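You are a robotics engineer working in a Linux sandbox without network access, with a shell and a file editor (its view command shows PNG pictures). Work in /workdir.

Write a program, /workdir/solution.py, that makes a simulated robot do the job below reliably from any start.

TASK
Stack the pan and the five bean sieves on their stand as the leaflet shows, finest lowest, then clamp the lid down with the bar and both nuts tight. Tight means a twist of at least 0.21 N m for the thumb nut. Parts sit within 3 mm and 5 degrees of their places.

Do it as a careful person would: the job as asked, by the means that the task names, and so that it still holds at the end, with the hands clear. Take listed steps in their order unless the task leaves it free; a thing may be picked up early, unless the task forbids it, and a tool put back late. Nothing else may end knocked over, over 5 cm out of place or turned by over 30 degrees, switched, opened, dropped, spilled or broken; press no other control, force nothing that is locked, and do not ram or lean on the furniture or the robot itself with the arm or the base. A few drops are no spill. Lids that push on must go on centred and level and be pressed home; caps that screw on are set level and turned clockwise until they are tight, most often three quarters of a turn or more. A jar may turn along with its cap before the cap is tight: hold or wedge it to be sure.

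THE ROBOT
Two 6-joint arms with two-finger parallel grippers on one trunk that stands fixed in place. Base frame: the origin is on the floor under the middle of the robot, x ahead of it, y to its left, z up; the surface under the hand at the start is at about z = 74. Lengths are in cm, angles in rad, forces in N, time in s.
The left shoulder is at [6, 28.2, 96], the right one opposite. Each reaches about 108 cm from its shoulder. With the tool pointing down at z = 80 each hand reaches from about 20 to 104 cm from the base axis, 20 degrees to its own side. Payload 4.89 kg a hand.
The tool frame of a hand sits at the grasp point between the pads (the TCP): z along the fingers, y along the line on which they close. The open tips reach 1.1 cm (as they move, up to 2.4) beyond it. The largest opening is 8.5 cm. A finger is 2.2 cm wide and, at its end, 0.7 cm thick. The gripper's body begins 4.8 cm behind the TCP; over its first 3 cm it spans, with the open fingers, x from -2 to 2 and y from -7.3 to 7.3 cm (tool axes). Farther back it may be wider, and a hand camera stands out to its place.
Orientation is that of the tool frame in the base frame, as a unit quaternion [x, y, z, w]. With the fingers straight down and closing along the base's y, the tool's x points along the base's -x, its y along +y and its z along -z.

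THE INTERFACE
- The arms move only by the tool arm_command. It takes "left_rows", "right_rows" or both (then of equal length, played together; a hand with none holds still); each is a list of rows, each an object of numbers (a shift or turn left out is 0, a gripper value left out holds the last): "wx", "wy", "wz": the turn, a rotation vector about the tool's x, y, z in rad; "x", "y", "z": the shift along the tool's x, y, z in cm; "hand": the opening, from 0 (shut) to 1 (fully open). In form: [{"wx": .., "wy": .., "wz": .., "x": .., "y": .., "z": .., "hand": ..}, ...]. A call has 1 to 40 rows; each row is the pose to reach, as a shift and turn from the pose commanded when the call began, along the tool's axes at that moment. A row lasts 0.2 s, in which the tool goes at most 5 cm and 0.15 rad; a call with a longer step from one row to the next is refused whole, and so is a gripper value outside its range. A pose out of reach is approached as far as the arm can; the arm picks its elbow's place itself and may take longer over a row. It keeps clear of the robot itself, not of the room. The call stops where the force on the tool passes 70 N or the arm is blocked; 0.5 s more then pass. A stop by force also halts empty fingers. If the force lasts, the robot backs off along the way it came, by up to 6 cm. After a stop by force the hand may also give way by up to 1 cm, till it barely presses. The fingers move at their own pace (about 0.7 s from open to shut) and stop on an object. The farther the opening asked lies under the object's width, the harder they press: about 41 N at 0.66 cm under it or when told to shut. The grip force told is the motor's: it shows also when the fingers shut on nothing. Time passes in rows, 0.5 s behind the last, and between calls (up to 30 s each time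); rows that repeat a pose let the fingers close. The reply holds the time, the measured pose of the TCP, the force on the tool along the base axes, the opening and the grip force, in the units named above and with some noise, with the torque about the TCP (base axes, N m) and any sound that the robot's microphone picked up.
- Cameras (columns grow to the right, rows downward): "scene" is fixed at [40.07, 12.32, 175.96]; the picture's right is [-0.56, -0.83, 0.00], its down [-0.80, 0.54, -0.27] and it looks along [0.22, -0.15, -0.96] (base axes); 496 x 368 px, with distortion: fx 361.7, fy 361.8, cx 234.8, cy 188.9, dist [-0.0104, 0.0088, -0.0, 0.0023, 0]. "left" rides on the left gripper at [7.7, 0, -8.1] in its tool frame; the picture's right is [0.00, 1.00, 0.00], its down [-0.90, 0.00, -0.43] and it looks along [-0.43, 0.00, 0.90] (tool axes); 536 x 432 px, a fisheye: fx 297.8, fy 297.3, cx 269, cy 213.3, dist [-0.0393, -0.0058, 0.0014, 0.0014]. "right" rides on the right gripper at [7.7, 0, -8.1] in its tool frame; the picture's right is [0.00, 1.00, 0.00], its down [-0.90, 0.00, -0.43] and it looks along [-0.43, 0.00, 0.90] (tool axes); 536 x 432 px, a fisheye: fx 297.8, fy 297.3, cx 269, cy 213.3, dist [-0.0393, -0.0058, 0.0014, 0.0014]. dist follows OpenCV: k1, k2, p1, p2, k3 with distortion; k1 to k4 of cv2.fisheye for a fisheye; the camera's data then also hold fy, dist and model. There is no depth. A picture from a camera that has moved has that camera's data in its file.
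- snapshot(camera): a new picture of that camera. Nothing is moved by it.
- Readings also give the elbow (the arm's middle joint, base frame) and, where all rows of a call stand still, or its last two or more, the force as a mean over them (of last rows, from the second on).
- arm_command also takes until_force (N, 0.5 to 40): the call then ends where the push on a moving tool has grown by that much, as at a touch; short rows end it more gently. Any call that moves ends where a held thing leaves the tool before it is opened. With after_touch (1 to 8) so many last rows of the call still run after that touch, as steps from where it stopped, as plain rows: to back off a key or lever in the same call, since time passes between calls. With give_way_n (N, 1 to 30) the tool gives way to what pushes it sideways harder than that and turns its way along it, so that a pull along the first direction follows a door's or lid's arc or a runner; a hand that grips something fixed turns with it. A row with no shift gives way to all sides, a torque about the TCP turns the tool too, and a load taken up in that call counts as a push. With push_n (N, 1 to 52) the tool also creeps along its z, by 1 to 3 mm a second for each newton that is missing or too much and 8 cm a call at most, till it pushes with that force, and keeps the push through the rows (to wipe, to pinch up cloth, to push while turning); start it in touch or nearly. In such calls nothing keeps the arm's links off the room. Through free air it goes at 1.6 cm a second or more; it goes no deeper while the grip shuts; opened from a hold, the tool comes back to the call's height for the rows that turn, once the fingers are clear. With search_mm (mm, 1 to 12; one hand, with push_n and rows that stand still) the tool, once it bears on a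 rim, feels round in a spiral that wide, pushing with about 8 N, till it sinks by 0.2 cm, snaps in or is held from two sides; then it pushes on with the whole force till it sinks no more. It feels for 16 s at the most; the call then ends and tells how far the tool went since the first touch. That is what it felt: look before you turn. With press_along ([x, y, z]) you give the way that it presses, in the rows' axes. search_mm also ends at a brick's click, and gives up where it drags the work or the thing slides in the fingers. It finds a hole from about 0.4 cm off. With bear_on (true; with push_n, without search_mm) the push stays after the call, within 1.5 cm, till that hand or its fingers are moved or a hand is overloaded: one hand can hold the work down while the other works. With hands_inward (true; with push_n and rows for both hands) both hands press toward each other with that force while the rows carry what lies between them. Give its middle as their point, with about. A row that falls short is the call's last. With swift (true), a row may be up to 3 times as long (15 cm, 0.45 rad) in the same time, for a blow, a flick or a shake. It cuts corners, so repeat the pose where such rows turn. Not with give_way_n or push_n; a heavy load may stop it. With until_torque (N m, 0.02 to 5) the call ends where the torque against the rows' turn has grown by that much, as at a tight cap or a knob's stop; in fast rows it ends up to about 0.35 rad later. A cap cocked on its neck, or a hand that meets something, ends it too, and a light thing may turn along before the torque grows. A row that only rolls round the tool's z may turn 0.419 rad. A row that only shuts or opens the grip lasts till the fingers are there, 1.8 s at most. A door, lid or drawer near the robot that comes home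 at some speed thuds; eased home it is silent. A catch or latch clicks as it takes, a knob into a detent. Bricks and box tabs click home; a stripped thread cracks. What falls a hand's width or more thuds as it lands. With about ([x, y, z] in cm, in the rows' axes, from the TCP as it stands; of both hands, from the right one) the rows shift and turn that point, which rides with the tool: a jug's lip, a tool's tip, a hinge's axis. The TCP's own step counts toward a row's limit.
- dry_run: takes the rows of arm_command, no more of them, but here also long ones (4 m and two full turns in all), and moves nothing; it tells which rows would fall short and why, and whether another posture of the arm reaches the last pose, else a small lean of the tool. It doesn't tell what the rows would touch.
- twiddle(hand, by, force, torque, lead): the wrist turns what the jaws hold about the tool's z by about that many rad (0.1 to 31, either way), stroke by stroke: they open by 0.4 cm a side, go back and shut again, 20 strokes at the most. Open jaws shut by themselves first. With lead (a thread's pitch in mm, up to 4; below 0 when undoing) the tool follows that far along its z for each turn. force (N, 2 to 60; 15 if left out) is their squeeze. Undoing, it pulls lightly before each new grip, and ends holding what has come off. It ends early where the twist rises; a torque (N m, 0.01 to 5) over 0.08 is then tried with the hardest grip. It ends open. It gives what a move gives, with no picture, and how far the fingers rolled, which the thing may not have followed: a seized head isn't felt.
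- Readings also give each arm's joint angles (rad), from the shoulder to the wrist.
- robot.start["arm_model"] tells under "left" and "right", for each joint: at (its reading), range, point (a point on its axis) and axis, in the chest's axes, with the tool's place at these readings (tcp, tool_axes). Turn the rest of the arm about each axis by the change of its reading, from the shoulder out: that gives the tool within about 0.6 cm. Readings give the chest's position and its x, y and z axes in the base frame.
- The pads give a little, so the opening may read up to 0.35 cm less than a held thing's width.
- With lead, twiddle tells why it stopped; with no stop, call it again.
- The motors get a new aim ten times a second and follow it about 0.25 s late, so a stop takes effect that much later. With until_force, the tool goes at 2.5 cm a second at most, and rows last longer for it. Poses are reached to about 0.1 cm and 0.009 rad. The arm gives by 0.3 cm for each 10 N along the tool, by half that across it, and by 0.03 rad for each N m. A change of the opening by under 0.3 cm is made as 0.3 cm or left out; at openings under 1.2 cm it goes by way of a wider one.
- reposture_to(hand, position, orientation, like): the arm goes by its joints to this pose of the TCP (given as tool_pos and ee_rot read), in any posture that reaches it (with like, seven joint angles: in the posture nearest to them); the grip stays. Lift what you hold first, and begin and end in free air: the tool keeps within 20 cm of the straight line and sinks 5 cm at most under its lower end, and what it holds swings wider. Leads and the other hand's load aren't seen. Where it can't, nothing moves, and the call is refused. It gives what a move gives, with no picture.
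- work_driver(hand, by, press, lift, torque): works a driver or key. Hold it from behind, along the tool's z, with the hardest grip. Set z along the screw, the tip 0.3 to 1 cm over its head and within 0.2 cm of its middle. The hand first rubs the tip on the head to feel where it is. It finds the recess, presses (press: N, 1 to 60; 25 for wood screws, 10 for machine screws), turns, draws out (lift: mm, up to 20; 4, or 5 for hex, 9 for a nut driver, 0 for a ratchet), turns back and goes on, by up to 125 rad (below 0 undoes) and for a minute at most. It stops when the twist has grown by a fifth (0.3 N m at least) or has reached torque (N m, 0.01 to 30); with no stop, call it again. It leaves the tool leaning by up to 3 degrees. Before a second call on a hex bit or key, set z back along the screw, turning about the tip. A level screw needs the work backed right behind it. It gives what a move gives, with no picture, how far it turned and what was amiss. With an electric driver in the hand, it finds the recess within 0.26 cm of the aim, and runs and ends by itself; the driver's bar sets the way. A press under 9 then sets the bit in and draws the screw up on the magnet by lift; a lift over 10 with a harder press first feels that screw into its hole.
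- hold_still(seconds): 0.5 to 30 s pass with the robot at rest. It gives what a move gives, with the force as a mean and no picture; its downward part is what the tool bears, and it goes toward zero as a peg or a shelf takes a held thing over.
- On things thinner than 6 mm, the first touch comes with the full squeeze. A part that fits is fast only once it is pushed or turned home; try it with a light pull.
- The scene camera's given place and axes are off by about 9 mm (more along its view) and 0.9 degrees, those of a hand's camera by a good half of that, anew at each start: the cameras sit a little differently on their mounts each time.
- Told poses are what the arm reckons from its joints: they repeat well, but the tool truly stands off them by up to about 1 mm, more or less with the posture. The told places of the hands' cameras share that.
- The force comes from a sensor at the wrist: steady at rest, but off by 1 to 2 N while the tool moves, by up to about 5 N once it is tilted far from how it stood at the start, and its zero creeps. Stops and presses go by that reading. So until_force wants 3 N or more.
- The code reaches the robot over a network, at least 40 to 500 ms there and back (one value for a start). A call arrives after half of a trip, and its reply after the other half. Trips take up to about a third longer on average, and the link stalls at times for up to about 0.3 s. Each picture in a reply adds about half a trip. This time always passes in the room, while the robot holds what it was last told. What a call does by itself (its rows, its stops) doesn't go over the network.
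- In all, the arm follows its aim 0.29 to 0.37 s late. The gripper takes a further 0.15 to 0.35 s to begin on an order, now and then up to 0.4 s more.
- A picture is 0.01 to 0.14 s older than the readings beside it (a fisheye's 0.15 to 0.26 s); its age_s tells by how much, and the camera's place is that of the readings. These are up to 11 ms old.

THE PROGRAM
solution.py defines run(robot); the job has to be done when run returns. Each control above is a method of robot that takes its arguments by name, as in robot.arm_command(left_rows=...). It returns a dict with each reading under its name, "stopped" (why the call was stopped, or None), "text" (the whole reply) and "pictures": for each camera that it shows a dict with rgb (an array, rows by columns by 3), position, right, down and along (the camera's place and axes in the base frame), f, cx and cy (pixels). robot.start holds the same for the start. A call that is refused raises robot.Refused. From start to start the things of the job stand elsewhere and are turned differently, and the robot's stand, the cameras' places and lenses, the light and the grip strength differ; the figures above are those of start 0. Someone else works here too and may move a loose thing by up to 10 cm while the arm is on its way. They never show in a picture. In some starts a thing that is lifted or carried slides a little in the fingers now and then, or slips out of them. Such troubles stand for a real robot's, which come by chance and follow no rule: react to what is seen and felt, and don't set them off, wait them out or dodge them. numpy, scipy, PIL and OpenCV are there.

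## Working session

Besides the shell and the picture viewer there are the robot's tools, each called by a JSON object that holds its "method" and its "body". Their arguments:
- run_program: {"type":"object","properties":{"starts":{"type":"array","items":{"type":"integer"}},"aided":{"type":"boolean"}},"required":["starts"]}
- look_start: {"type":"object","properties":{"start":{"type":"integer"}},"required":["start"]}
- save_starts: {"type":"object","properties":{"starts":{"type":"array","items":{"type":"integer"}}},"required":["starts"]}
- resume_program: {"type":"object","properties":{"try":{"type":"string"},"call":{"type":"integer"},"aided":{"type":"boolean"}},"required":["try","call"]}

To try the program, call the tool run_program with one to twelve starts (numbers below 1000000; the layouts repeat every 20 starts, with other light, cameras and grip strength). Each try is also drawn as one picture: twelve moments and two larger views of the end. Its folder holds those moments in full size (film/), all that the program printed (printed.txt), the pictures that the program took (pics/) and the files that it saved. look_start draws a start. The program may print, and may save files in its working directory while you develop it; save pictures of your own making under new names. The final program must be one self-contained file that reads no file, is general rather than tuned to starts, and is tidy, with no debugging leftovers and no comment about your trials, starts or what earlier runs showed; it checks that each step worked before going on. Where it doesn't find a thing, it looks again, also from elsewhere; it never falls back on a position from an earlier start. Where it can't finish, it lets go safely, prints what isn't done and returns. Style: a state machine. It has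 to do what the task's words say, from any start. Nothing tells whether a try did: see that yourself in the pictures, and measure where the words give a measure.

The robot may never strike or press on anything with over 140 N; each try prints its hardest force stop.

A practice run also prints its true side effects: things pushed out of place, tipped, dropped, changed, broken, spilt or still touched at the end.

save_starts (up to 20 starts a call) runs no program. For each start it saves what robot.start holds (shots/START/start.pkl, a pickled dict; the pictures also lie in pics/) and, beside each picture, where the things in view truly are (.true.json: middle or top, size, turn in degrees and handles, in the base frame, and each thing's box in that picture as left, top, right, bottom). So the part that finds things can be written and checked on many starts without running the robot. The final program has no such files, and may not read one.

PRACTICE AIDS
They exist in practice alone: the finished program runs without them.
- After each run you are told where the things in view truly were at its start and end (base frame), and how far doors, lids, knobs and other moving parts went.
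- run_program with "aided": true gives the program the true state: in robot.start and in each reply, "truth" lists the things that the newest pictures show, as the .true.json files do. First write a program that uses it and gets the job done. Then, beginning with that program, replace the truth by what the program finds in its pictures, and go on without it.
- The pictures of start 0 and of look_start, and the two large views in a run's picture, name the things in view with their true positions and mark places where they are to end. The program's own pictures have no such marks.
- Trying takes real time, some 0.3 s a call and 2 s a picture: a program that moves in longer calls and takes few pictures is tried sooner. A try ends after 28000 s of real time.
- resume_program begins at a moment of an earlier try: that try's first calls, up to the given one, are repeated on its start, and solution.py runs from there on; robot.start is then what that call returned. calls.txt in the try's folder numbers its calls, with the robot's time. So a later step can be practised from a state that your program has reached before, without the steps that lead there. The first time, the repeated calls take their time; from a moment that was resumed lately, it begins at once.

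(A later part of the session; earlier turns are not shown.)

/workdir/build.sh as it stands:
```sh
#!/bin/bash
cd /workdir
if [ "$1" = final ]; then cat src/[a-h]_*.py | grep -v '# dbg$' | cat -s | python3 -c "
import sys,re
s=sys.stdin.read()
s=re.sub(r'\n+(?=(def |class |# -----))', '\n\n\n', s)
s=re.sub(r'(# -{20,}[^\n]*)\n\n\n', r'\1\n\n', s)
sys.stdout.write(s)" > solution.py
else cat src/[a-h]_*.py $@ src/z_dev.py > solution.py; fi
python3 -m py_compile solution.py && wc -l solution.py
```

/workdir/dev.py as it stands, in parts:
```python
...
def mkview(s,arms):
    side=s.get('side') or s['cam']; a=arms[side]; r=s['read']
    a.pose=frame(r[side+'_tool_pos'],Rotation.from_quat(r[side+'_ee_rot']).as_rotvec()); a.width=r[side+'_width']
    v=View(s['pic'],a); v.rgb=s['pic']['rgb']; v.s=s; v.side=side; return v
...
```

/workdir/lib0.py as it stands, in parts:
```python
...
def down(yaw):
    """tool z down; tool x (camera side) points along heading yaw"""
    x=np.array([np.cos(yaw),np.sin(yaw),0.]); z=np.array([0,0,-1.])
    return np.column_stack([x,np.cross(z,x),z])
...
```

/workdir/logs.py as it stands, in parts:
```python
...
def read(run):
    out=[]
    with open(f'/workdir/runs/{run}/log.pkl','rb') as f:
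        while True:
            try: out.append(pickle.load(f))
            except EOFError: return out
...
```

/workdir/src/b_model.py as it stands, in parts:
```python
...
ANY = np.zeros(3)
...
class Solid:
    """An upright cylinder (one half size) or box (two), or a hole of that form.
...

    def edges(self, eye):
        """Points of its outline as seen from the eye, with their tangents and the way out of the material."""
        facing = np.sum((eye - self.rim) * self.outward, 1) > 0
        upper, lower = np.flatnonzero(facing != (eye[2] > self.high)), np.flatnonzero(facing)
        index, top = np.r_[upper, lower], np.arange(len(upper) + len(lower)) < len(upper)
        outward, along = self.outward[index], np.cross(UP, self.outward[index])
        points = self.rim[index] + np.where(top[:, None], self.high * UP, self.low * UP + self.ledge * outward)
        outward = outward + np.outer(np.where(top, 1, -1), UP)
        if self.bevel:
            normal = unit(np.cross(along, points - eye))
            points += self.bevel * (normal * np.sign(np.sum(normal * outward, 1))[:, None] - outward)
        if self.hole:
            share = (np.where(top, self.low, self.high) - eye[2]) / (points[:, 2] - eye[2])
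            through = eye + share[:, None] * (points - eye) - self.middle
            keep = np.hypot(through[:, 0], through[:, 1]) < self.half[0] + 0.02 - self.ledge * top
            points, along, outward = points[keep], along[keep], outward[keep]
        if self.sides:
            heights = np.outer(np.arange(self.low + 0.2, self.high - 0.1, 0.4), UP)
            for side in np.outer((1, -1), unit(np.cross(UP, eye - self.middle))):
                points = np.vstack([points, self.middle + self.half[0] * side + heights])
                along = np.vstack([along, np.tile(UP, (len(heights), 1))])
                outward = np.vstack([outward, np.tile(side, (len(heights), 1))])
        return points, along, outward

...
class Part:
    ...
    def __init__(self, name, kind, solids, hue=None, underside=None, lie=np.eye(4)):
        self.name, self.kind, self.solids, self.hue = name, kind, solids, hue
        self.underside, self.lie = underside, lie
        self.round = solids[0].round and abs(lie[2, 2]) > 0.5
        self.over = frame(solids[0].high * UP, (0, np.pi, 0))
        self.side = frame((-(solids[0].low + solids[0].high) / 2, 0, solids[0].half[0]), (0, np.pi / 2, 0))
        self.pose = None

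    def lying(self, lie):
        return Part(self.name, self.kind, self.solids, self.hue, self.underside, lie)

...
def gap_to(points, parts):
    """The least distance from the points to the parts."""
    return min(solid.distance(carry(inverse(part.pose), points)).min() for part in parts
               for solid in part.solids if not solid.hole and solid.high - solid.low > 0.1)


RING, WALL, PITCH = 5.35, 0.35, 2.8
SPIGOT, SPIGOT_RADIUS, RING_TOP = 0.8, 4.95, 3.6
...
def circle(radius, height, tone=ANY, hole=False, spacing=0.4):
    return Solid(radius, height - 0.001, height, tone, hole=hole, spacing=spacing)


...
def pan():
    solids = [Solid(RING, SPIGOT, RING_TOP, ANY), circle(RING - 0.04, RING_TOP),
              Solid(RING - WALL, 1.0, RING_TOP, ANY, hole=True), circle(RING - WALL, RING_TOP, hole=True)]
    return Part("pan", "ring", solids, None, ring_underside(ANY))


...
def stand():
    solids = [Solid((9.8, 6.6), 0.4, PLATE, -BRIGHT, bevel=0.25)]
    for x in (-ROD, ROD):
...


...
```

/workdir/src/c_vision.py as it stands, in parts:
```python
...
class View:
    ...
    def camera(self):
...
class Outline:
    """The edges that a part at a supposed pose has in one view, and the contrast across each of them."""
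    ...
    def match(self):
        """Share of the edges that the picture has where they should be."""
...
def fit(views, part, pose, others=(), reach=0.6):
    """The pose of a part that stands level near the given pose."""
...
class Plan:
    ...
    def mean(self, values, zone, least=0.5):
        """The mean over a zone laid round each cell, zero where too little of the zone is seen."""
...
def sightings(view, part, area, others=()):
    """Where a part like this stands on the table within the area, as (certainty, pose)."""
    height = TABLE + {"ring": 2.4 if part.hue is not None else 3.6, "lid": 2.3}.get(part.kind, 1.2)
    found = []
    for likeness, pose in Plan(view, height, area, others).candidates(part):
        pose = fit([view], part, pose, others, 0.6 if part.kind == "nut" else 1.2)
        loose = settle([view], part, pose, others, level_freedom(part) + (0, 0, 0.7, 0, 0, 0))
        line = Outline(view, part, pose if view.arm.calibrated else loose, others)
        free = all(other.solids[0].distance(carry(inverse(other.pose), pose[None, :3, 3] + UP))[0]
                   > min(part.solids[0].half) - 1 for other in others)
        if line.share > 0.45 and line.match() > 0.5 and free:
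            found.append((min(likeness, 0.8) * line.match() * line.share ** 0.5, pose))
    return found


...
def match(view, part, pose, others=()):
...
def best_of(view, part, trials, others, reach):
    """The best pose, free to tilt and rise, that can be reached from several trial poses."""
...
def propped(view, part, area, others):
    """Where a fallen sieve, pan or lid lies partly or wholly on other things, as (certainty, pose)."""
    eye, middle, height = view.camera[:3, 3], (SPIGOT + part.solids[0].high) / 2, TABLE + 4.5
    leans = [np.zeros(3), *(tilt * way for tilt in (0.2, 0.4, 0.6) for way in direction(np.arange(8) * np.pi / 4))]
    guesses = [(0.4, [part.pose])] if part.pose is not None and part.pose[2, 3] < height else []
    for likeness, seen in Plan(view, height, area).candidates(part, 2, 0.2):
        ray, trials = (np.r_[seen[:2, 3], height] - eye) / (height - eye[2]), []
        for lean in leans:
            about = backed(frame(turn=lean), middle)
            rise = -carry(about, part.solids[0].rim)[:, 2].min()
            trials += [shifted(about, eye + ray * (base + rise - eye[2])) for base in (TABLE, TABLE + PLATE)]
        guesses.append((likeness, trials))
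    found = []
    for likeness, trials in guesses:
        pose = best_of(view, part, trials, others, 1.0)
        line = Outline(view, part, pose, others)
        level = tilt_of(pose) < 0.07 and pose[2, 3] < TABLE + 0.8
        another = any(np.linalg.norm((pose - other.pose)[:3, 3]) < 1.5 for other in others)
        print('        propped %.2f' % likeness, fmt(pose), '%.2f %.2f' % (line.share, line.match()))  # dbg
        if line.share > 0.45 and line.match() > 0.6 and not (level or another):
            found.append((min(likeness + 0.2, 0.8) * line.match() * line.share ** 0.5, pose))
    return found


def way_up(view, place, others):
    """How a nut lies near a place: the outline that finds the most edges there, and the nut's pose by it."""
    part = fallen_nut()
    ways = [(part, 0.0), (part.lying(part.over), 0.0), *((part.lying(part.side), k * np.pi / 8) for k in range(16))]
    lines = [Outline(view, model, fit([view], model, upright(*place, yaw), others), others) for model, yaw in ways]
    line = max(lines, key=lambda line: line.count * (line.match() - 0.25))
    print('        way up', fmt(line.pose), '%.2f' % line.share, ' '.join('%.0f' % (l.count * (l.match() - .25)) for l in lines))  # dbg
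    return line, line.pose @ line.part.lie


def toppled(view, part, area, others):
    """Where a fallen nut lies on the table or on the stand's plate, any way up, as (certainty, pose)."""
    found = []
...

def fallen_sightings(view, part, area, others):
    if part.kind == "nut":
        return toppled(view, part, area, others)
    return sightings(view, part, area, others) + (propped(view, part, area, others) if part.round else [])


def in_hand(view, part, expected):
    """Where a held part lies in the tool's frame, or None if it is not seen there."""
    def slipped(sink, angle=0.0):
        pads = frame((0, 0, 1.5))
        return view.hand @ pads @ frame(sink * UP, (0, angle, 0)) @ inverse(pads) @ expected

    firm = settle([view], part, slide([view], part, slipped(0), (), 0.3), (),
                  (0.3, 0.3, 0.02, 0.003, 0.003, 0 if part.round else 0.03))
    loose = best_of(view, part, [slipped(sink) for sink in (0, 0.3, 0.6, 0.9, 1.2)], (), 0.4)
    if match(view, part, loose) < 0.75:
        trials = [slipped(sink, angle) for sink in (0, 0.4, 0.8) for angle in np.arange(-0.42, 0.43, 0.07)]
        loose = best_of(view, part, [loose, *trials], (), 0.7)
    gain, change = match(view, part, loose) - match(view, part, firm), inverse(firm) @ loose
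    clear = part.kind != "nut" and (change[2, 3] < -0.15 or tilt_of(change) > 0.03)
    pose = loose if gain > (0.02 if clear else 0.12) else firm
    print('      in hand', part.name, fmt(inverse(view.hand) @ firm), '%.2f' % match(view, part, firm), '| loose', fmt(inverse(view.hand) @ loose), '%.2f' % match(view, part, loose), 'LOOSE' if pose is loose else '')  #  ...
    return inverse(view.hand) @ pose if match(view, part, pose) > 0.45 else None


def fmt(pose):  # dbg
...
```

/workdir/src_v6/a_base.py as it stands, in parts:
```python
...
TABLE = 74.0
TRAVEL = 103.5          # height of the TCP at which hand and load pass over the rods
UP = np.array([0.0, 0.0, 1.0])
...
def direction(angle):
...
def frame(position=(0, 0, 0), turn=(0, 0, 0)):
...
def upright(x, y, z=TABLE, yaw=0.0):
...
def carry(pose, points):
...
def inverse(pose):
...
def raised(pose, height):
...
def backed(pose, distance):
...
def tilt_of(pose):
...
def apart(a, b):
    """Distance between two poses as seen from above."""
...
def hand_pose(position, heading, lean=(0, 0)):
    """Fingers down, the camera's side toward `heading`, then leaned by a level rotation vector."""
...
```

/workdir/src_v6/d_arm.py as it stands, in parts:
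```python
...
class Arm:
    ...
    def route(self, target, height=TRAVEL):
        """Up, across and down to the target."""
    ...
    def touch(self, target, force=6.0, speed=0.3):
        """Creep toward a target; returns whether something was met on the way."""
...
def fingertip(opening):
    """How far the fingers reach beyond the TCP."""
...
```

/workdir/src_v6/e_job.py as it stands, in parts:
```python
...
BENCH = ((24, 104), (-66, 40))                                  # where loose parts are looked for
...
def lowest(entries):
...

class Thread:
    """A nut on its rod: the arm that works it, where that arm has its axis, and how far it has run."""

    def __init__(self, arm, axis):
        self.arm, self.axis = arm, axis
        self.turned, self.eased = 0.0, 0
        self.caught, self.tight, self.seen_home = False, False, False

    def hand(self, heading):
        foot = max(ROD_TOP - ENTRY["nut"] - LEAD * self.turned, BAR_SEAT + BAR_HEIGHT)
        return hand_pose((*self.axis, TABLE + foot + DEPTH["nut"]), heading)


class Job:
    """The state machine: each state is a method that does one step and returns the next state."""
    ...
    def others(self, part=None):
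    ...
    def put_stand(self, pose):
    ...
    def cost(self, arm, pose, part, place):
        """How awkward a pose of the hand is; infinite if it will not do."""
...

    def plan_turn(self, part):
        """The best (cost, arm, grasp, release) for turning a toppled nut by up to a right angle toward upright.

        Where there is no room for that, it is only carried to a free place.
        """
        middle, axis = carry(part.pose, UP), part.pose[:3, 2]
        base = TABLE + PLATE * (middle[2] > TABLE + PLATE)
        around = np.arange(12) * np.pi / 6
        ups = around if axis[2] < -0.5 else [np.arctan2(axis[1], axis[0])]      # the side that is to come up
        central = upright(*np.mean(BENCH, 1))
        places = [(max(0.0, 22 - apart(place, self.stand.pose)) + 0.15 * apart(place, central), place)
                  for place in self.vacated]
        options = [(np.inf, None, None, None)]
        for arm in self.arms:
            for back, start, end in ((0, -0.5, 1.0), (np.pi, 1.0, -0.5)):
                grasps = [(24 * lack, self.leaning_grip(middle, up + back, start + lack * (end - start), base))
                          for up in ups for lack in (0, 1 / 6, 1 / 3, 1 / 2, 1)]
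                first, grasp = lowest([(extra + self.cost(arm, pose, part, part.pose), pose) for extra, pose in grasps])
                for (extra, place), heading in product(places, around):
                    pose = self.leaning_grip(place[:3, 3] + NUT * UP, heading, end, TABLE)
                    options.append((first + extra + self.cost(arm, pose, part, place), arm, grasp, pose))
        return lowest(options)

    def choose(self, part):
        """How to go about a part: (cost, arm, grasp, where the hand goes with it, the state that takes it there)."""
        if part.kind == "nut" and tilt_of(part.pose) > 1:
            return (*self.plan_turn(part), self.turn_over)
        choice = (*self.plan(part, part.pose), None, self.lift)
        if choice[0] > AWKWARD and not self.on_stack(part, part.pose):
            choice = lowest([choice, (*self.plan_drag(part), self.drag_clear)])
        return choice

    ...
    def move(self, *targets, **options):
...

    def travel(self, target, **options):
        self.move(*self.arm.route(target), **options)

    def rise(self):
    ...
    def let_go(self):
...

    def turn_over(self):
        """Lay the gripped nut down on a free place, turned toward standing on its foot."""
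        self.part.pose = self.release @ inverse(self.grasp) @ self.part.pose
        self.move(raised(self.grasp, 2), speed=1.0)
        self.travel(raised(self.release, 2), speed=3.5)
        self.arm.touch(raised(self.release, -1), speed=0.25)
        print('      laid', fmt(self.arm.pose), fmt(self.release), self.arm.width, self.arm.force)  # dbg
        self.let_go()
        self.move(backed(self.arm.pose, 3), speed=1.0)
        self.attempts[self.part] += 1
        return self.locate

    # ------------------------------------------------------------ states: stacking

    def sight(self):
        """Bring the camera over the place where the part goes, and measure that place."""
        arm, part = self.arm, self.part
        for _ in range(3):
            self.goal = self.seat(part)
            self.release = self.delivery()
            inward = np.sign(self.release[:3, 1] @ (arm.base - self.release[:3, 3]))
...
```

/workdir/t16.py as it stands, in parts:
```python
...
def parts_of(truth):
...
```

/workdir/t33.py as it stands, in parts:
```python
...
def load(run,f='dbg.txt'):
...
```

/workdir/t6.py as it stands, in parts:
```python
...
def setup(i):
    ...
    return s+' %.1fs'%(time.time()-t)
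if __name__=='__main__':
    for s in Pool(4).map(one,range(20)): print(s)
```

View /workdir/v/a.png

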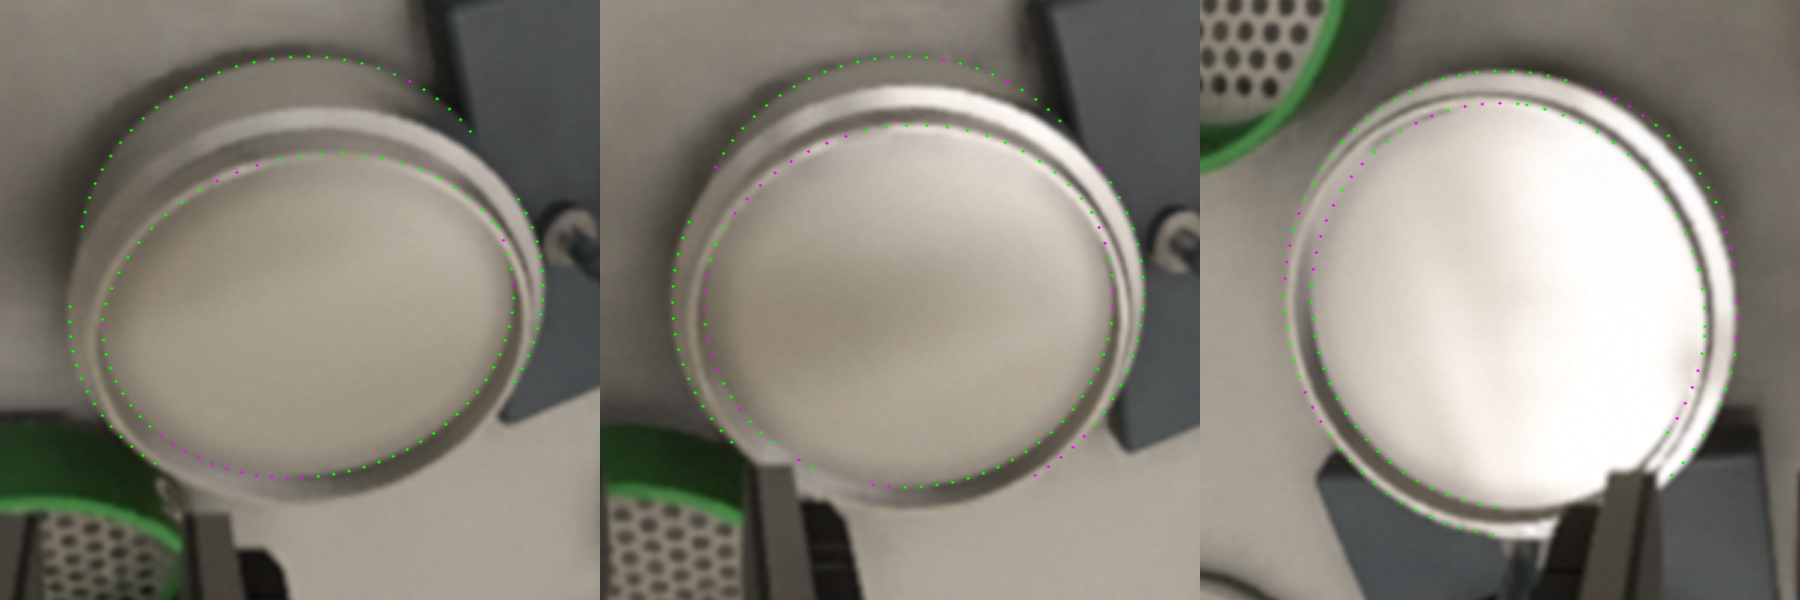

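```bash
cd /workdir; cat > t36.py <<'E'
from t33 import *
from t16 import parts_of
arms,S=load('028_start1051','printed.txt')
C=[];seen=[]
for s in S:
    if s['side']=='scene' or not s['truth']: continue
    t=[t for t in s['truth'] if 'pan' in t['name'] and t['tilt']>100]
    if not t: continue
    t=t[0]; v=mkview(s,arms); c=np.array(t['centre'])
    if any(np.abs(v.hand-h).max()<1 for h in seen): continue
    seen.append(v.hand); C.append((v,c,[q for q in parts_of(s['truth']) if q.t['tilt']<5]))
for name,extra,st,ri,lo in (('a',[],None,4.65,2.7),('b',[circle(RING,PITCH)],ANY,4.65,2.7),('c',[circle(RING,PITCH),circle(4.95,3.6)],ANY,4.65,2.7),('d',[circle(RING,PITCH),circle(4.95,3.6)],ANY,4.7,2.8),('e',[circle(RING,PITCH),circle(4.95,3.6)],ANY,4.75,2.8),('f',[circle(RING,PITCH),circle(4.95,3.6)],ANY,4.7,2.7)):
    p=pan(); p.underside=[Solid(RING,0,PITCH,ANY),Solid(4.95,PITCH,3.6,st),Solid(ri,lo,3.6,ANY,hole=True),*extra]; o=''
    for v,c,O in C:
        trials=[frame(c,l)@frame(-1.8*UP)@p.over for l in [np.zeros(3),*(0.2*direction(np.arange(8)*np.pi/4))]]
        pose=best_of(v,p,trials,O,1.0)
        o+=' | %.2f z%+.2f t%.0f'%(match(v,p,pose,O),carry(pose,1.8*UP)[2]-c[2],np.degrees(tilt_of(pose)))
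    print(name,o)
E
python3 t36.py
```

```text
a  | 0.74 z-0.08 t170 | 0.67 z-0.21 t169 | 0.75 z+0.03 t167 | 0.80 z-0.07 t170 | 0.86 z+0.11 t170 | 0.58 z-0.13 t171 | 0.77 z+0.11 t170
b  | 0.58 z-0.19 t169 | 0.71 z-0.29 t171 | 0.59 z-0.19 t167 | 0.68 z-0.04 t170 | 0.77 z+0.12 t168 | 0.70 z+0.04 t168 | 0.77 z+0.15 t168
c  | 0.59 z-0.18 t170 | 0.67 z-0.55 t170 | 0.63 z+0.03 t167 | 0.67 z-0.04 t171 | 0.64 z+0.06 t168 | 0.55 z-0.13 t169 | 0.67 z+0.15 t168
d  | 0.62 z-0.17 t169 | 0.65 z-0.34 t171 | 0.65 z+0.02 t167 | 0.67 z-0.02 t170 | 0.65 z+0.00 t169 | 0.64 z-0.18 t170 | 0.58 z+0.13 t168
e  | 0.58 z-0.20 t169 | 0.61 z-0.22 t171 | 0.71 z-0.01 t167 | 0.71 z-0.02 t170 | 0.66 z-0.01 t170 | 0.64 z-0.19 t170 | 0.55 z-0.21 t177
f  | 0.61 z-0.18 t170 | 0.64 z-0.36 t171 | 0.64 z-0.01 t166 | 0.66 z-0.02 t170 | 0.62 z+0.03 t169 | 0.61 z-0.07 t170 | 0.63 z+0.14 t169
```

```bash
cd /workdir; python3 - <<'E'
p='/workdir/src/b_model.py'; s=open(p).read()
s=s.replace('''        self.over = frame(solids[0].high * UP, (0, np.pi, 0))
        self.side = frame((-(solids[0].low + solids[0].high) / 2, 0, solids[0].half[0]), (0, np.pi / 2, 0))
''','''        self.middle = (solids[0].low + solids[0].high) / 2
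        self.over = frame(solids[0].high * UP, (0, np.pi, 0))
        self.side = frame((-self.middle, 0, solids[0].half[0]), (0, np.pi / 2, 0))
''')
s=s.replace('''    def edges(self, eye):
        place, solids = self.lie''','''    def footing(self):
        """The upright frame on the table under its middle, facing the way that its top does."""
        x, y, _ = carry(self.pose, self.middle * UP)
        return upright(x, y, TABLE, np.arctan2(self.pose[1, 2], self.pose[0, 2]))

    def edges(self, eye):
        place, solids = self.lie''')
open(p,'w').write(s)

p='/workdir/src/c_vision.py'; s=open(p).read()
s=s.replace('''            found.append((min(likeness, 0.8) * line.match() * line.share ** 0.5, pose))
''','''            found.append((min(likeness, 0.8) * line.match() * line.share ** 0.5, pose @ part.lie))
''')
s=s.replace('''    eye, middle, height = view.camera[:3, 3], (SPIGOT + part.solids[0].high) / 2, TABLE + 4.5
''','''    eye, height = view.camera[:3, 3], TABLE + 4.5
''')
s=s.replace('''    guesses = [(0.4, [part.pose])] if part.pose is not None and part.pose[2, 3] < height else []
''','''    guesses = [(0.4, [part.pose])] if part.pose is not None and part.pose[2, 3] < height + 2 else []
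''')
s=s.replace("about = backed(frame(turn=lean), middle)","about = backed(frame(turn=lean), part.middle)")
s=s.replace('''        level = tilt_of(pose) < 0.07 and pose[2, 3] < TABLE + 0.8
''','''        level = any(tilt_of(flat) < 0.07 and flat[2, 3] < TABLE + 0.8 for flat in (pose, pose @ part.over))
''')
s=s.replace('''not (level or another):
            found.append((min(likeness + 0.2, 0.8) * line.match() * line.share ** 0.5, pose))
    return found
''','''not (level or another):
            found.append((min(likeness + 0.2, 0.8) * line.match() * line.share ** 0.5, pose @ part.lie))
    return found


def clearest(lines):
    return max(lines, key=lambda line: line.count * (line.match() - 0.25))


def rolled(view, part, others):
    """Where a sieve or pan that was stood on its side is now, as (certainty, pose)."""
    wheel = part.lying(part.side)
    trials = [part.footing() @ upright(0, roll, 0, yaw) for roll in range(-10, 11, 2) for yaw in (0, np.pi)]
    line = clearest([Outline(view, wheel, fit([view], wheel, trial, others, 1.2), others) for trial in trials])
    print('        rolled', fmt(line.pose), fmt(part.footing()), '%.2f %.2f' % (line.share, line.match()))  # dbg
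    return [(0.7 * line.match(), line.pose @ wheel.lie)] if line.share > 0.45 and line.match() > 0.55 else []
''')
s=s.replace('''    lines = [Outline(view, model, fit([view], model, upright(*place, yaw), others), others) for model, yaw in ways]
    line = max(lines, key=lambda line: line.count * (line.match() - 0.25))
    print('        way up', fmt(line.pose), '%.2f' % line.share, ' '.join('%.0f' % (l.count * (l.match() - .25)) for l in lines))  # dbg
''','''    line = clearest([Outline(view, way, fit([view], way, upright(*place, yaw), others), others) for way, yaw in ways])
    print('        way up', fmt(line.pose), '%.2f %.2f' % (line.share, line.match()))  # dbg
''')
a=s.index('def fallen_sightings'); b=s.index('def in_hand')
s=s[:a]+'''def fallen_sightings(view, part, area, others):
    """Where a part may lie after a fall, as (certainty, pose); at any one place only the best fits count."""
    if part.kind == "nut":
        return toppled(view, part, area, others)
    found = []
    for way in [part, part.lying(part.over)] if part.underside else [part]:
        found += sightings(view, way, area, others) + (propped(view, way, area, others) if part.round else [])
    if part.underside and part.pose is not None and abs(part.pose[2, 2]) < 0.5:
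        found += rolled(view, part, others)
    fits = [(match(view, part, pose, others), pose) for _, pose in found]
    return [entry for entry, (share, pose) in zip(found, fits)
            if share > max(other for other, rival in fits if apart(pose, rival) < RING) - 0.1]


'''+s[b:]
open(p,'w').write(s)

p='/workdir/src/e_job.py'; s=open(p).read()
s=s.replace('''class Thread:''','''def wall_grips(radius, height):
    """Grips on a ring's wall, in its frame, that lean along the wall and have a finger's corner at that height."""
    slant = frame(turn=(0, -np.pi / 6, 0)) @ frame((-1.1, 0, -fingertip(0)))
    return [hand_pose((0.2, side * radius, height), 0.0) @ slant for side in (-1, 1)]


class Thread:''')
s=s.replace('''    def plan_turn(self, part):''','''    def rate_places(self, part, places):
        """(cost, place) for those of the places on the table where there is room to put a part down."""
        central, room = upright(*np.mean(BENCH, 1)), part.solids[0].half[0] + 0.3
        return [(max(0.0, 22 - apart(place, self.stand.pose)) + 0.15 * apart(place, central), place)
                for place in places if gap_to(place[None, :3, 3], self.others(part)) > room]

    def plan_turn(self, part):''')
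s=s.replace('''        central = upright(*np.mean(BENCH, 1))
        places = [(max(0.0, 22 - apart(place, self.stand.pose)) + 0.15 * apart(place, central), place)
                  for place in self.vacated]
''','''        places = self.rate_places(part, self.vacated)
''')
s=s.replace('''    def choose(self, part):''','''    def plan_flip(self, part):
        """The best (cost, arm, grasp, release) for turning a sieve or pan by a right angle toward upright.

        From upside down it is taken by its spigot and stood on its side; from there it is taken by its rim.
        """
        turns = [frame(turn=angle * UP) for angle in np.arange(12) * np.pi / 6]
        wheel, grips = part.side @ frame(turn=np.pi * UP), wall_grips(RING - WALL / 2, 1.5)
        starts = [part.footing() @ wheel]
        ends = [(extra, place @ turn) for extra, place in self.rate_places(part, [*self.vacated, part.footing()])
                for turn in turns]
        if part.pose[2, 2] < -0.5:
            starts = [part.pose @ part.over @ turn for turn in turns]
            ends = [(extra + min(self.cost(arm, end @ wheel @ grip, part, end) for arm in self.arms for grip in grips),
                     end @ part.side @ part.over) for extra, end in ends]
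            grips = wall_grips(SPIGOT_RADIUS - 0.15, PITCH + 0.15)
        options = [(np.inf, None, None, None)]
        for arm, grip in product(self.arms, grips):
            first, grasp = lowest([(self.cost(arm, start @ grip, part, start), start @ grip) for start in starts])
            options += [(first + extra + self.cost(arm, end @ grip, part, end), arm, grasp, end @ grip)
                        for extra, end in ends]
        return lowest(options)

    def choose(self, part):''')
s=s.replace('''        if part.kind == "nut" and tilt_of(part.pose) > 1:
            return (*self.plan_turn(part), self.turn_over)
''','''        if part.kind in ("nut", "ring") and tilt_of(part.pose) > 1:
            return (*(self.plan_turn if part.kind == "nut" else self.plan_flip)(part), self.turn_over)
''')
s=s.replace('''    def travel(self, target, **options):
        self.move(*self.arm.route(target), **options)
''','''    def travel(self, target, height=TRAVEL, **options):
        self.move(*self.arm.route(target, height), **options)
''')
a=s.index('    def turn_over(self):'); b=s.index('    # ------------------------------------------------------------ states: stacking')
s=s[:a]+'''    def turn_over(self):
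        """Lay the gripped part down on a free place, turned toward standing on its foot."""
        ring = self.part.kind == "ring"
        self.part.pose = self.release @ inverse(self.grasp) @ self.part.pose
        self.move(raised(self.grasp, 2), speed=1.0)
        self.travel(raised(self.release, 2), TRAVEL + 4 * ring, speed=3.5)
        self.arm.touch(raised(self.release, -0.3 if ring else -1), speed=0.25)
        print('      laid', fmt(self.arm.pose), fmt(self.release), self.arm.width, self.arm.force)  # dbg
        self.let_go()
        self.move(backed(self.arm.pose, 3), speed=1.0)
        self.attempts[self.part] += 1
        return self.approach if ring else self.locate

'''+s[b:]
open(p,'w').write(s)
E
./build.sh; python3 -c "
import json,glob
t=json.load(open(glob.glob('/workdir/shots/3/pics/*scene*.true.json')[0]))
t=t['things'] if isinstance(t,dict) else t
for x in t: print(x['name'],x['centre'],x.get('size'))
"
cat > t37.py <<'E'
from t6 import *
def one(i):
    J=setup(i); s='%2d'%i; t=time.time()
    for p in J.layers[:-1]:
        home=p.pose; J.vacated.append(home); J.part=p
        p.pose=home@p.over
        c,a,g,rel,er=J.choose(p)
        if np.isinf(c): s+=' | NONE'
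        else:
            p.pose=rel@inverse(g)@p.pose; assert abs(p.pose[2,3]-79.35)<.01
            c2,a2,g2,rel2,er=J.choose(p)
            s+=' | %s%.0f %s%.0f'%(a.side[0],c,a2.side[0] if a2 else '-',c2)
            if a2: q=rel2@inverse(g2)@p.pose; assert abs(q[2,3]-74)<.01 and q[2,2]>.999
        J.placed.append(p); J.put_stand(J.stand.pose)
    return s+' %.1fs'%(time.time()-t)
if __name__=='__main__':
    for s in Pool(2).map(one,range(20)): print(s)
E
python3 t37.py
```

```text
1799 solution.py
sieve stand [64.8, -6.4, 85.1] [19.6, 13.2, 22.3]
silver catch pan [77.5, -23.5, 75.8] [10.7, 10.7, 3.6]
blue sieve [63.2, 24.9, 75.8] [10.7, 10.7, 3.6]
green sieve [60.3, -39.4, 75.8] [10.7, 10.7, 3.6]
yellow sieve [77.5, 20.0, 75.8] [10.7, 10.7, 3.6]
orange sieve [78.5, 6.5, 75.8] [10.7, 10.7, 3.6]
red sieve [58.7, 10.9, 75.8] [10.7, 10.7, 3.6]
sieve lid [78.5, -9.5, 75.7] [10.7, 10.7, 3.5]
black clamp bar [47.8, -5.6, 74.6] [18.4, 3.4, 1.2]
thumb nut [59.6, -21.5, 74.8] [3.0, 3.0, 1.6]
thumb nut [64.6, -28.6, 74.8] [3.0, 3.0, 1.6]
cork stopper [67.3, 35.0, 75.1] [3.3, 3.3, 2.3]
cork stopper [74.1, 35.0, 75.1] [3.3, 3.3, 2.3]
cork stopper [60.5, 35.0, 75.1] [3.3, 3.3, 2.3]
cork stopper [67.3, 41.8, 75.1] [3.3, 3.3, 2.3]
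cork stopper [74.1, 41.8, 75.1] [3.3, 3.3, 2.3]
 0 | r13 r11 | l12 l11 | r14 r11 | l12 l11 | l13 l8 | l9 l7 10.1s
 1 | r10 r8 | l10 l7 | r8 r6 | l10 r6 | l11 r6 | r8 r6 11.7s
 2 | r10 r9 | l10 l8 | r10 r9 | l11 l8 | l11 l8 | l9 r6 9.2s
 3 | r15 -inf | l12 l10 | r9 r7 | l11 l9 | l11 l9 | r10 r7 11.2s
 4 | r9 r7 | l11 l9 | r9 r7 | l11 l9 | l12 l10 | l9 r5 11.0s
 5 | NONE | l12 l9 | r14 l8 | l12 l9 | l13 l9 | l10 l8 7.5s
 6 | NONE | l11 l9 | r11 r8 | l11 l9 | l12 l9 | l11 l9 10.5s
 7 | r15 r10 | l8 l6 | r10 l6 | l8 l6 | l9 l6 | l8 l6 10.7s
 8 | r19 r11 | l8 l6 | r14 l6 | l9 l6 | l9 l6 | r7 l6 9.7s
 9 | NONE | l9 r7 | r9 l7 | l9 r7 | l10 r7 | l9 r7 11.7s
10 | NONE | l14 l11 | r9 r7 | l12 r8 | l12 r8 | l8 l7 9.3s
11 | r17 r9 | l9 l7 | r10 r10 | l9 l7 | l10 l7 | l8 l6 11.6s
12 | r12 r8 | l10 l7 | r9 r6 | l10 l7 | l9 r7 | l8 l6 12.5s
13 | r12 r9 | l11 r6 | r12 r9 | l12 r6 | l12 r6 | l9 r6 9.5s
14 | r12 r10 | l8 l7 | r9 l7 | l9 l7 | l9 l7 | r7 r6 11.8s
15 | NONE | l15 r13 | l16 l9 | l16 l10 | l16 l12 | l10 r6 8.6s
16 | r17 r10 | l14 l8 | r9 r7 | l13 r7 | l12 r8 | l8 l6 8.9s
17 | NONE | l10 l8 | r8 r7 | l10 l8 | r10 r7 | r8 r7 10.3s
18 | NONE | l9 l7 | l10 l7 | l9 l7 | l10 l7 | r8 l7 11.6s
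19 | r11 r9 | l10 l9 | r9 r6 | l11 l9 | r11 r6 | l8 r6 10.6s
```

```bash
cd /workdir; cat > src/t_flip.py <<'E'

# test only: turn each ring upside down first, and let the program right it
def _tell(job):
    t = job.arm.robot.snapshot(camera='scene')['truth']; t = t['things'] if isinstance(t, dict) else t
    name = {'pan': 'catch pan'}.get(job.part.name, job.part.name + ' sieve')
    print('TRUTH', job.part.name, [(x['centre'], x['tilt']) for x in t if name in x['name']], carry(job.part.pose, 1.8 * UP).round(1), round(np.degrees(tilt_of(job.part.pose))))
def _unflip(self, part):
    turns = [frame(turn=angle * UP) for angle in np.arange(12) * np.pi / 6]
    wheel, rim, spigot = part.side @ frame(turn=np.pi * UP), wall_grips(RING - WALL / 2, 1.5), wall_grips(SPIGOT_RADIUS - 0.15, PITCH + 0.15)
    ends = [(extra, place @ turn) for extra, place in self.rate_places(part, [*self.vacated, part.footing()]) for turn in turns]
    if part.pose[2, 2] > 0.5:
        starts, grips = [part.pose @ turn for turn in turns], rim
        ends = [(extra + min(self.cost(arm, end @ part.side @ part.over @ grip, part, end) for arm in self.arms for grip in spigot), end @ wheel) for extra, end in ends]
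    else:
        starts, grips = [part.footing() @ part.side @ part.over], spigot
    options = [(np.inf, None, None, None)]
    for arm, grip in product(self.arms, grips):
        first, grasp = lowest([(self.cost(arm, start @ grip, part, start), start @ grip) for start in starts])
        options += [(first + extra + self.cost(arm, end @ grip, part, end), arm, grasp, end @ grip) for extra, end in ends]
    return lowest(options)
_choose, _turn, _survey0 = Job.choose, Job.turn_over, Job.survey
def _survey(self):
    nxt = _survey0(self)
    k = int(self.stand.pose[0, 3] * 70) % 5
    self.todo = [self.layers[0], self.layers[1 + k], self.layers[1 + (k + 2) % 5]]
    self.order = self.order[:max(self.order.index(p) for p in self.todo) + 1] + self.order[max(self.order.index(p) for p in self.todo) + 1:]
    self.last = max(self.order.index(p) for p in self.todo)
    return nxt
def _choose2(self, part):
    if part in self.todo and part.pose[2, 2] < -0.5:
        self.todo.remove(part); self.attempts[part] = 1; print('INVERTED', part.name)
    if part in self.todo:
        c = _unflip(self, part)
        if np.isfinite(c[0]): return (*c, self.turn_over)
        print('SKIP', part.name); self.todo.remove(part)
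    return _choose(self, part)
def _turn2(self):
    nxt = _turn(self); self.rise(); _tell(self)
    return self.locate if self.part in self.todo and self.part.pose[2, 2] < -0.5 else nxt
_accept = Job.accept
def _accept2(self):
    nxt = _accept(self)
    return self.finish if len(self.placed) > self.last else nxt
Job.survey, Job.choose, Job.turn_over, Job.accept = _survey, _choose2, _turn2, _accept2
E
./build.sh src/t_flip.py
```

```text
1843 solution.py
```

{"method": "run_program", "body": {"starts": [1101,1104,1112], "aided": true}}

```text
start 1101: the program ran to its end; ended at 798 s after 347 calls; force stops 0; side effects: none; picture: runs/033_start1101/film.png
truly, at the start (base frame, cm): sieve stand middle [68.4, -10.3, 85.1], turned -91.0 degrees; silver catch pan middle [52.2, -31.2, 75.8], turned -18.0 degrees; blue sieve middle [60.8, 19.4, 75.8], turned -103.0 degrees; green sieve middle [70.6, -33.2, 75.8], turned -25.0 degrees; yellow sieve middle [80.0, 18.9, 75.8], turned 168.0 degrees; orange sieve middle [82.2, 1.5, 75.8], turned -91.0 degrees; red sieve middle [54.8, 5.0, 75.8], turned -88.0 degrees; sieve lid middle [82.3, -13.9, 75.7], turned 90.0 degrees; black clamp bar middle [58.0, -12.0, 74.6], turned -90.0 degrees; thumb nut middle [46.2, -13.3, 74.8], turned 32.0 degrees; thumb nut middle [86.2, -31.8, 74.8], turned 175.0 degrees; cork stopper middle [65.5, 30.0, 75.1], turned 90.0 degrees; cork stopper middle [72.3, 30.0, 75.1], turned 90.0 degrees; cork stopper middle [65.5, 36.8, 75.1], turned 90.0 degrees; cork stopper middle [72.3, 36.8, 75.1], turned 90.0 degrees; cork stopper middle [79.1, 30.0, 75.1], turned 90.0 degrees
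truly, at the end (base frame, cm): sieve stand middle [68.4, -10.3, 85.1], turned -91.0 degrees; silver catch pan middle [68.4, -10.4, 77.8], turned 82.0 degrees; blue sieve middle [60.8, 19.3, 79.4], turned -61.0 degrees; green sieve middle [70.6, -33.2, 75.8], turned -25.0 degrees; yellow sieve middle [80.0, 18.9, 75.8], turned 168.0 degrees; orange sieve middle [82.2, 1.5, 75.8], turned -91.0 degrees; red sieve middle [54.8, 5.0, 75.8], turned -88.0 degrees; sieve lid middle [82.3, -13.9, 75.7], turned 90.0 degrees; black clamp bar middle [58.0, -11.9, 74.6], turned -90.0 degrees; thumb nut middle [46.2, -13.3, 74.8], turned 32.0 degrees; thumb nut middle [86.2, -31.8, 74.8], turned 175.0 degrees; cork stopper middle [65.5, 36.8, 75.1], turned 90.0 degrees; cork stopper middle [65.5, 30.0, 75.1], turned 90.0 degrees
TRUTH pan [([52.6, -30.9, 79.4], 90)] [ 52.4 -30.7  79.4] 90
TRUTH pan [([51.9, -30.8, 75.8], 180)] [ 52.2 -31.1  75.8] 180
INVERTED pan
pan: the right arm stopped: stopped in row 18 (right hand): the held thing left the tool; the commanded pose i
pan: the right arm stopped: stopped in row 11 (right hand): the held thing left the tool; the commanded pose i
TRUTH blue [([60.8, 19.5, 79.4], 90)] [60.5 19.5 79.4] 90
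TRUTH blue [([60.6, 19.8, 75.8], 180)] [60.9 19.7 75.8] 180
INVERTED blue
TRUTH blue [([60.8, 19.3, 79.4], 90)] [60.6 19.5 79.4] 90
blue: it does not stay where it is seen
blue: it does not stay where it is seen
blue: it does not stay where it is seen
blue: it does not stay where it is seen
blue: it does not stay where it is seen
Not done: the blue is not in place; the green is not in place; the yellow is not in place; the orange is not i
calls 347 real 955 cpu 191.6

start 1104: the program ran to its end; ended at 1153 s after 463 calls; force stops 0; side effects: none; picture: runs/033_start1104/film.png
truly, at the start (base frame, cm): sieve stand middle [63.4, -0.5, 85.1], turned -97.0 degrees; silver catch pan middle [70.4, -24.1, 75.8], turned 98.0 degrees; blue sieve middle [63.9, 23.8, 75.8], turned -80.0 degrees; green sieve middle [73.4, -41.4, 75.8], turned 24.0 degrees; yellow sieve middle [77.3, 24.1, 75.8], turned 177.0 degrees; orange sieve middle [78.5, 6.5, 75.8], turned -90.0 degrees; red sieve middle [38.2, 11.2, 75.8], turned -153.0 degrees; sieve lid middle [78.5, -9.5, 75.7], turned 90.0 degrees; black clamp bar middle [42.5, -10.3, 74.6], turned 90.0 degrees; thumb nut middle [53.9, -31.0, 74.8], turned 43.0 degrees; thumb nut middle [60.3, -20.6, 74.8], turned 111.0 degrees; cork stopper middle [60.5, 35.0, 75.1], turned 90.0 degrees; cork stopper middle [67.3, 35.0, 75.1], turned 90.0 degrees; cork stopper middle [60.5, 41.8, 75.1], turned 90.0 degrees; cork stopper middle [67.3, 41.8, 75.1], turned 90.0 degrees; cork stopper middle [74.1, 35.0, 75.1], turned 90.0 degrees
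truly, at the end (base frame, cm): sieve stand middle [63.4, -0.5, 85.1], turned -97.0 degrees; silver catch pan middle [63.4, -0.6, 77.8], turned 147.0 degrees; blue sieve middle [63.5, -0.6, 80.6], turned -116.0 degrees; green sieve middle [63.5, -0.6, 83.4], turned 62.0 degrees; yellow sieve middle [63.5, -0.6, 86.2], turned -113.0 degrees; orange sieve middle [63.4, -0.6, 89.0], turned -143.0 degrees; red sieve middle [63.4, -0.6, 91.8], turned -90.0 degrees; sieve lid middle [78.5, -9.5, 75.7], turned 90.0 degrees; black clamp bar middle [42.5, -10.3, 74.6], turned 90.0 degrees; thumb nut middle [53.9, -31.0, 74.8], turned 43.0 degrees; thumb nut middle [60.3, -20.6, 74.8], turned 111.0 degrees; cork stopper middle [60.5, 41.8, 75.1], turned 90.0 degrees; cork stopper middle [60.5, 35.0, 75.1], turned 90.0 degrees; cork stopper middle [67.3, 41.8, 75.1], turned 90.0 degrees; cork stopper middle [67.3, 35.0, 75.1], turned 90.0 degrees
pan: the right arm stopped: stopped in row 3 (right hand): the arm was blocked; the commanded pose is now the
pan: the right arm stopped: stopped in row 3 (right hand): the arm was blocked; the commanded pose is now the
TRUTH pan [([71.0, -24.1, 75.8], 180)] [ 70.9 -24.2  75.8] 180
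INVERTED pan
pan: the right arm stopped: stopped in row 6 (right hand): the arm was blocked (forearm on something outside);
TRUTH pan [([71.2, -24.3, 75.8], 0)] [ 70.5 -24.5  75.8] 0
TRUTH yellow [([63.9, 23.7, 79.4], 90)] [63.7 23.6 79.3] 90
TRUTH yellow [] [63.9 24.  75.8] 180
INVERTED yellow
TRUTH yellow [([71.7, -24.0, 79.3], 90)] [ 71.5 -24.2  79.4] 90
yellow: it does not stay where it is seen
TRUTH yellow [([71.6, -24.6, 75.8], 0)] [ 72.2 -24.5  75.8] 0
TRUTH red [([38.1, 11.1, 79.4], 90)] [38.2 10.8 79.4] 90
TRUTH red [] [ 71.3 -24.5  75.8] 180
INVERTED red
red: the right arm stopped: stopped in row 2 (right hand): the arm was blocked (forearm on something outside);
red: it does not stay where it is seen
TRUTH red [([71.4, -24.3, 75.8], 0)] [ 71.3 -24.5  75.8] 0
Not done: the lid is not in place; the bar is not in place; the first nut is not in place; the second nut is n
calls 463 real 1377 cpu 200.6

start 1112: the program ran to its end; ended at 807 s after 347 calls; force stops 0; side effects: none; picture: runs/033_start1112/film.png
truly, at the start (base frame, cm): sieve stand middle [46.3, -21.4, 85.1], turned 169.0 degrees; silver catch pan middle [72.6, -29.1, 75.8], turned 88.0 degrees; blue sieve middle [56.2, 20.4, 75.8], turned -2.0 degrees; green sieve middle [53.2, -43.5, 75.8], turned 34.0 degrees; yellow sieve middle [76.6, 19.6, 75.8], turned 77.0 degrees; orange sieve middle [68.4, 3.0, 75.8], turned -100.0 degrees; red sieve middle [51.8, 6.3, 75.8], turned -70.0 degrees; sieve lid middle [69.0, -14.5, 75.7], turned -35.0 degrees; black clamp bar middle [38.9, 7.7, 74.6], turned -83.0 degrees; thumb nut middle [63.7, -30.1, 74.8], turned -6.0 degrees; thumb nut middle [54.6, -8.4, 74.8], turned 34.0 degrees; cork stopper middle [55.5,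 30.0, 75.1], turned 90.0 degrees; cork stopper middle [62.3, 30.0, 75.1], turned 90.0 degrees; cork stopper middle [55.5, 36.8, 75.1], turned 90.0 degrees; cork stopper middle [62.3, 36.8, 75.1], turned 90.0 degrees; cork stopper middle [69.1, 30.0, 75.1], turned 90.0 degrees
truly, at the end (base frame, cm): sieve stand middle [46.3, -21.4, 85.1], turned 169.0 degrees; silver catch pan middle [46.2, -21.5, 77.8], turned -25.0 degrees; blue sieve middle [46.2, -21.5, 80.6], turned -43.0 degrees; green sieve middle [46.2, -21.4, 83.4], turned 52.0 degrees; yellow sieve middle [46.3, -21.5, 86.2], turned 46.0 degrees; orange sieve middle [46.2, -21.5, 89.0], turned -125.0 degrees; red sieve middle [46.2, -21.5, 91.8], turned -93.0 degrees; sieve lid middle [69.1, -14.2, 75.7], turned -36.0 degrees; black clamp bar middle [38.9, 7.7, 74.6], turned -83.0 degrees; thumb nut middle [63.7, -30.2, 74.8], turned -6.0 degrees; thumb nut middle [54.6, -8.4, 74.8], turned 34.0 degrees; cork stopper middle [55.5, 36.8, 75.1], turned 90.0 degrees; cork stopper middle [55.5, 30.0, 75.1], turned 90.0 degrees; oak display block middle [59.5, 60.2, 75.6], turned -90.0 degrees; cork stopper middle [62.3, 36.8, 75.1], turned 90.0 degrees; cork stopper middle [62.3, 30.0, 75.1], turned 90.0 degrees
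TRUTH pan [([72.6, -29.1, 79.3], 90)] [ 72.8 -28.6  79.4] 90
TRUTH pan [] [ 72.4 -29.5  75.8] 180
INVERTED pan
pan: the right arm stopped: stopped in row 7 (right hand): the held thing left the tool; the commanded pose is
TRUTH yellow [([56.3, 20.8, 79.4], 90)] [56.  20.8 79.3] 90
TRUTH yellow [([56.4, 20.5, 75.8], 180)] [56.2 20.4 75.8] 180
INVERTED yellow
TRUTH yellow [([55.6, 20.6, 79.4], 90)] [56.  20.8 79.4] 90
TRUTH yellow [([56.1, 20.5, 75.8], 0)] [55.8 20.4 75.8] 0
TRUTH red [([68.5, 3.0, 79.4], 90)] [68.4  2.7 79.4] 90
TRUTH red [([68.3, 3.2, 75.8], 180)] [68.4  3.1 75.8] 180
INVERTED red
TRUTH red [([68.8, 3.6, 79.4], 90)] [68.4  3.5 79.4] 90
TRUTH red [([68.8, 3.1, 75.8], 0)] [68.4  3.1 75.8] 0
Not done: the lid is not in place; the bar is not in place; the first nut is not in place; the second nut is n
calls 347 real 950 cpu 95.0
```

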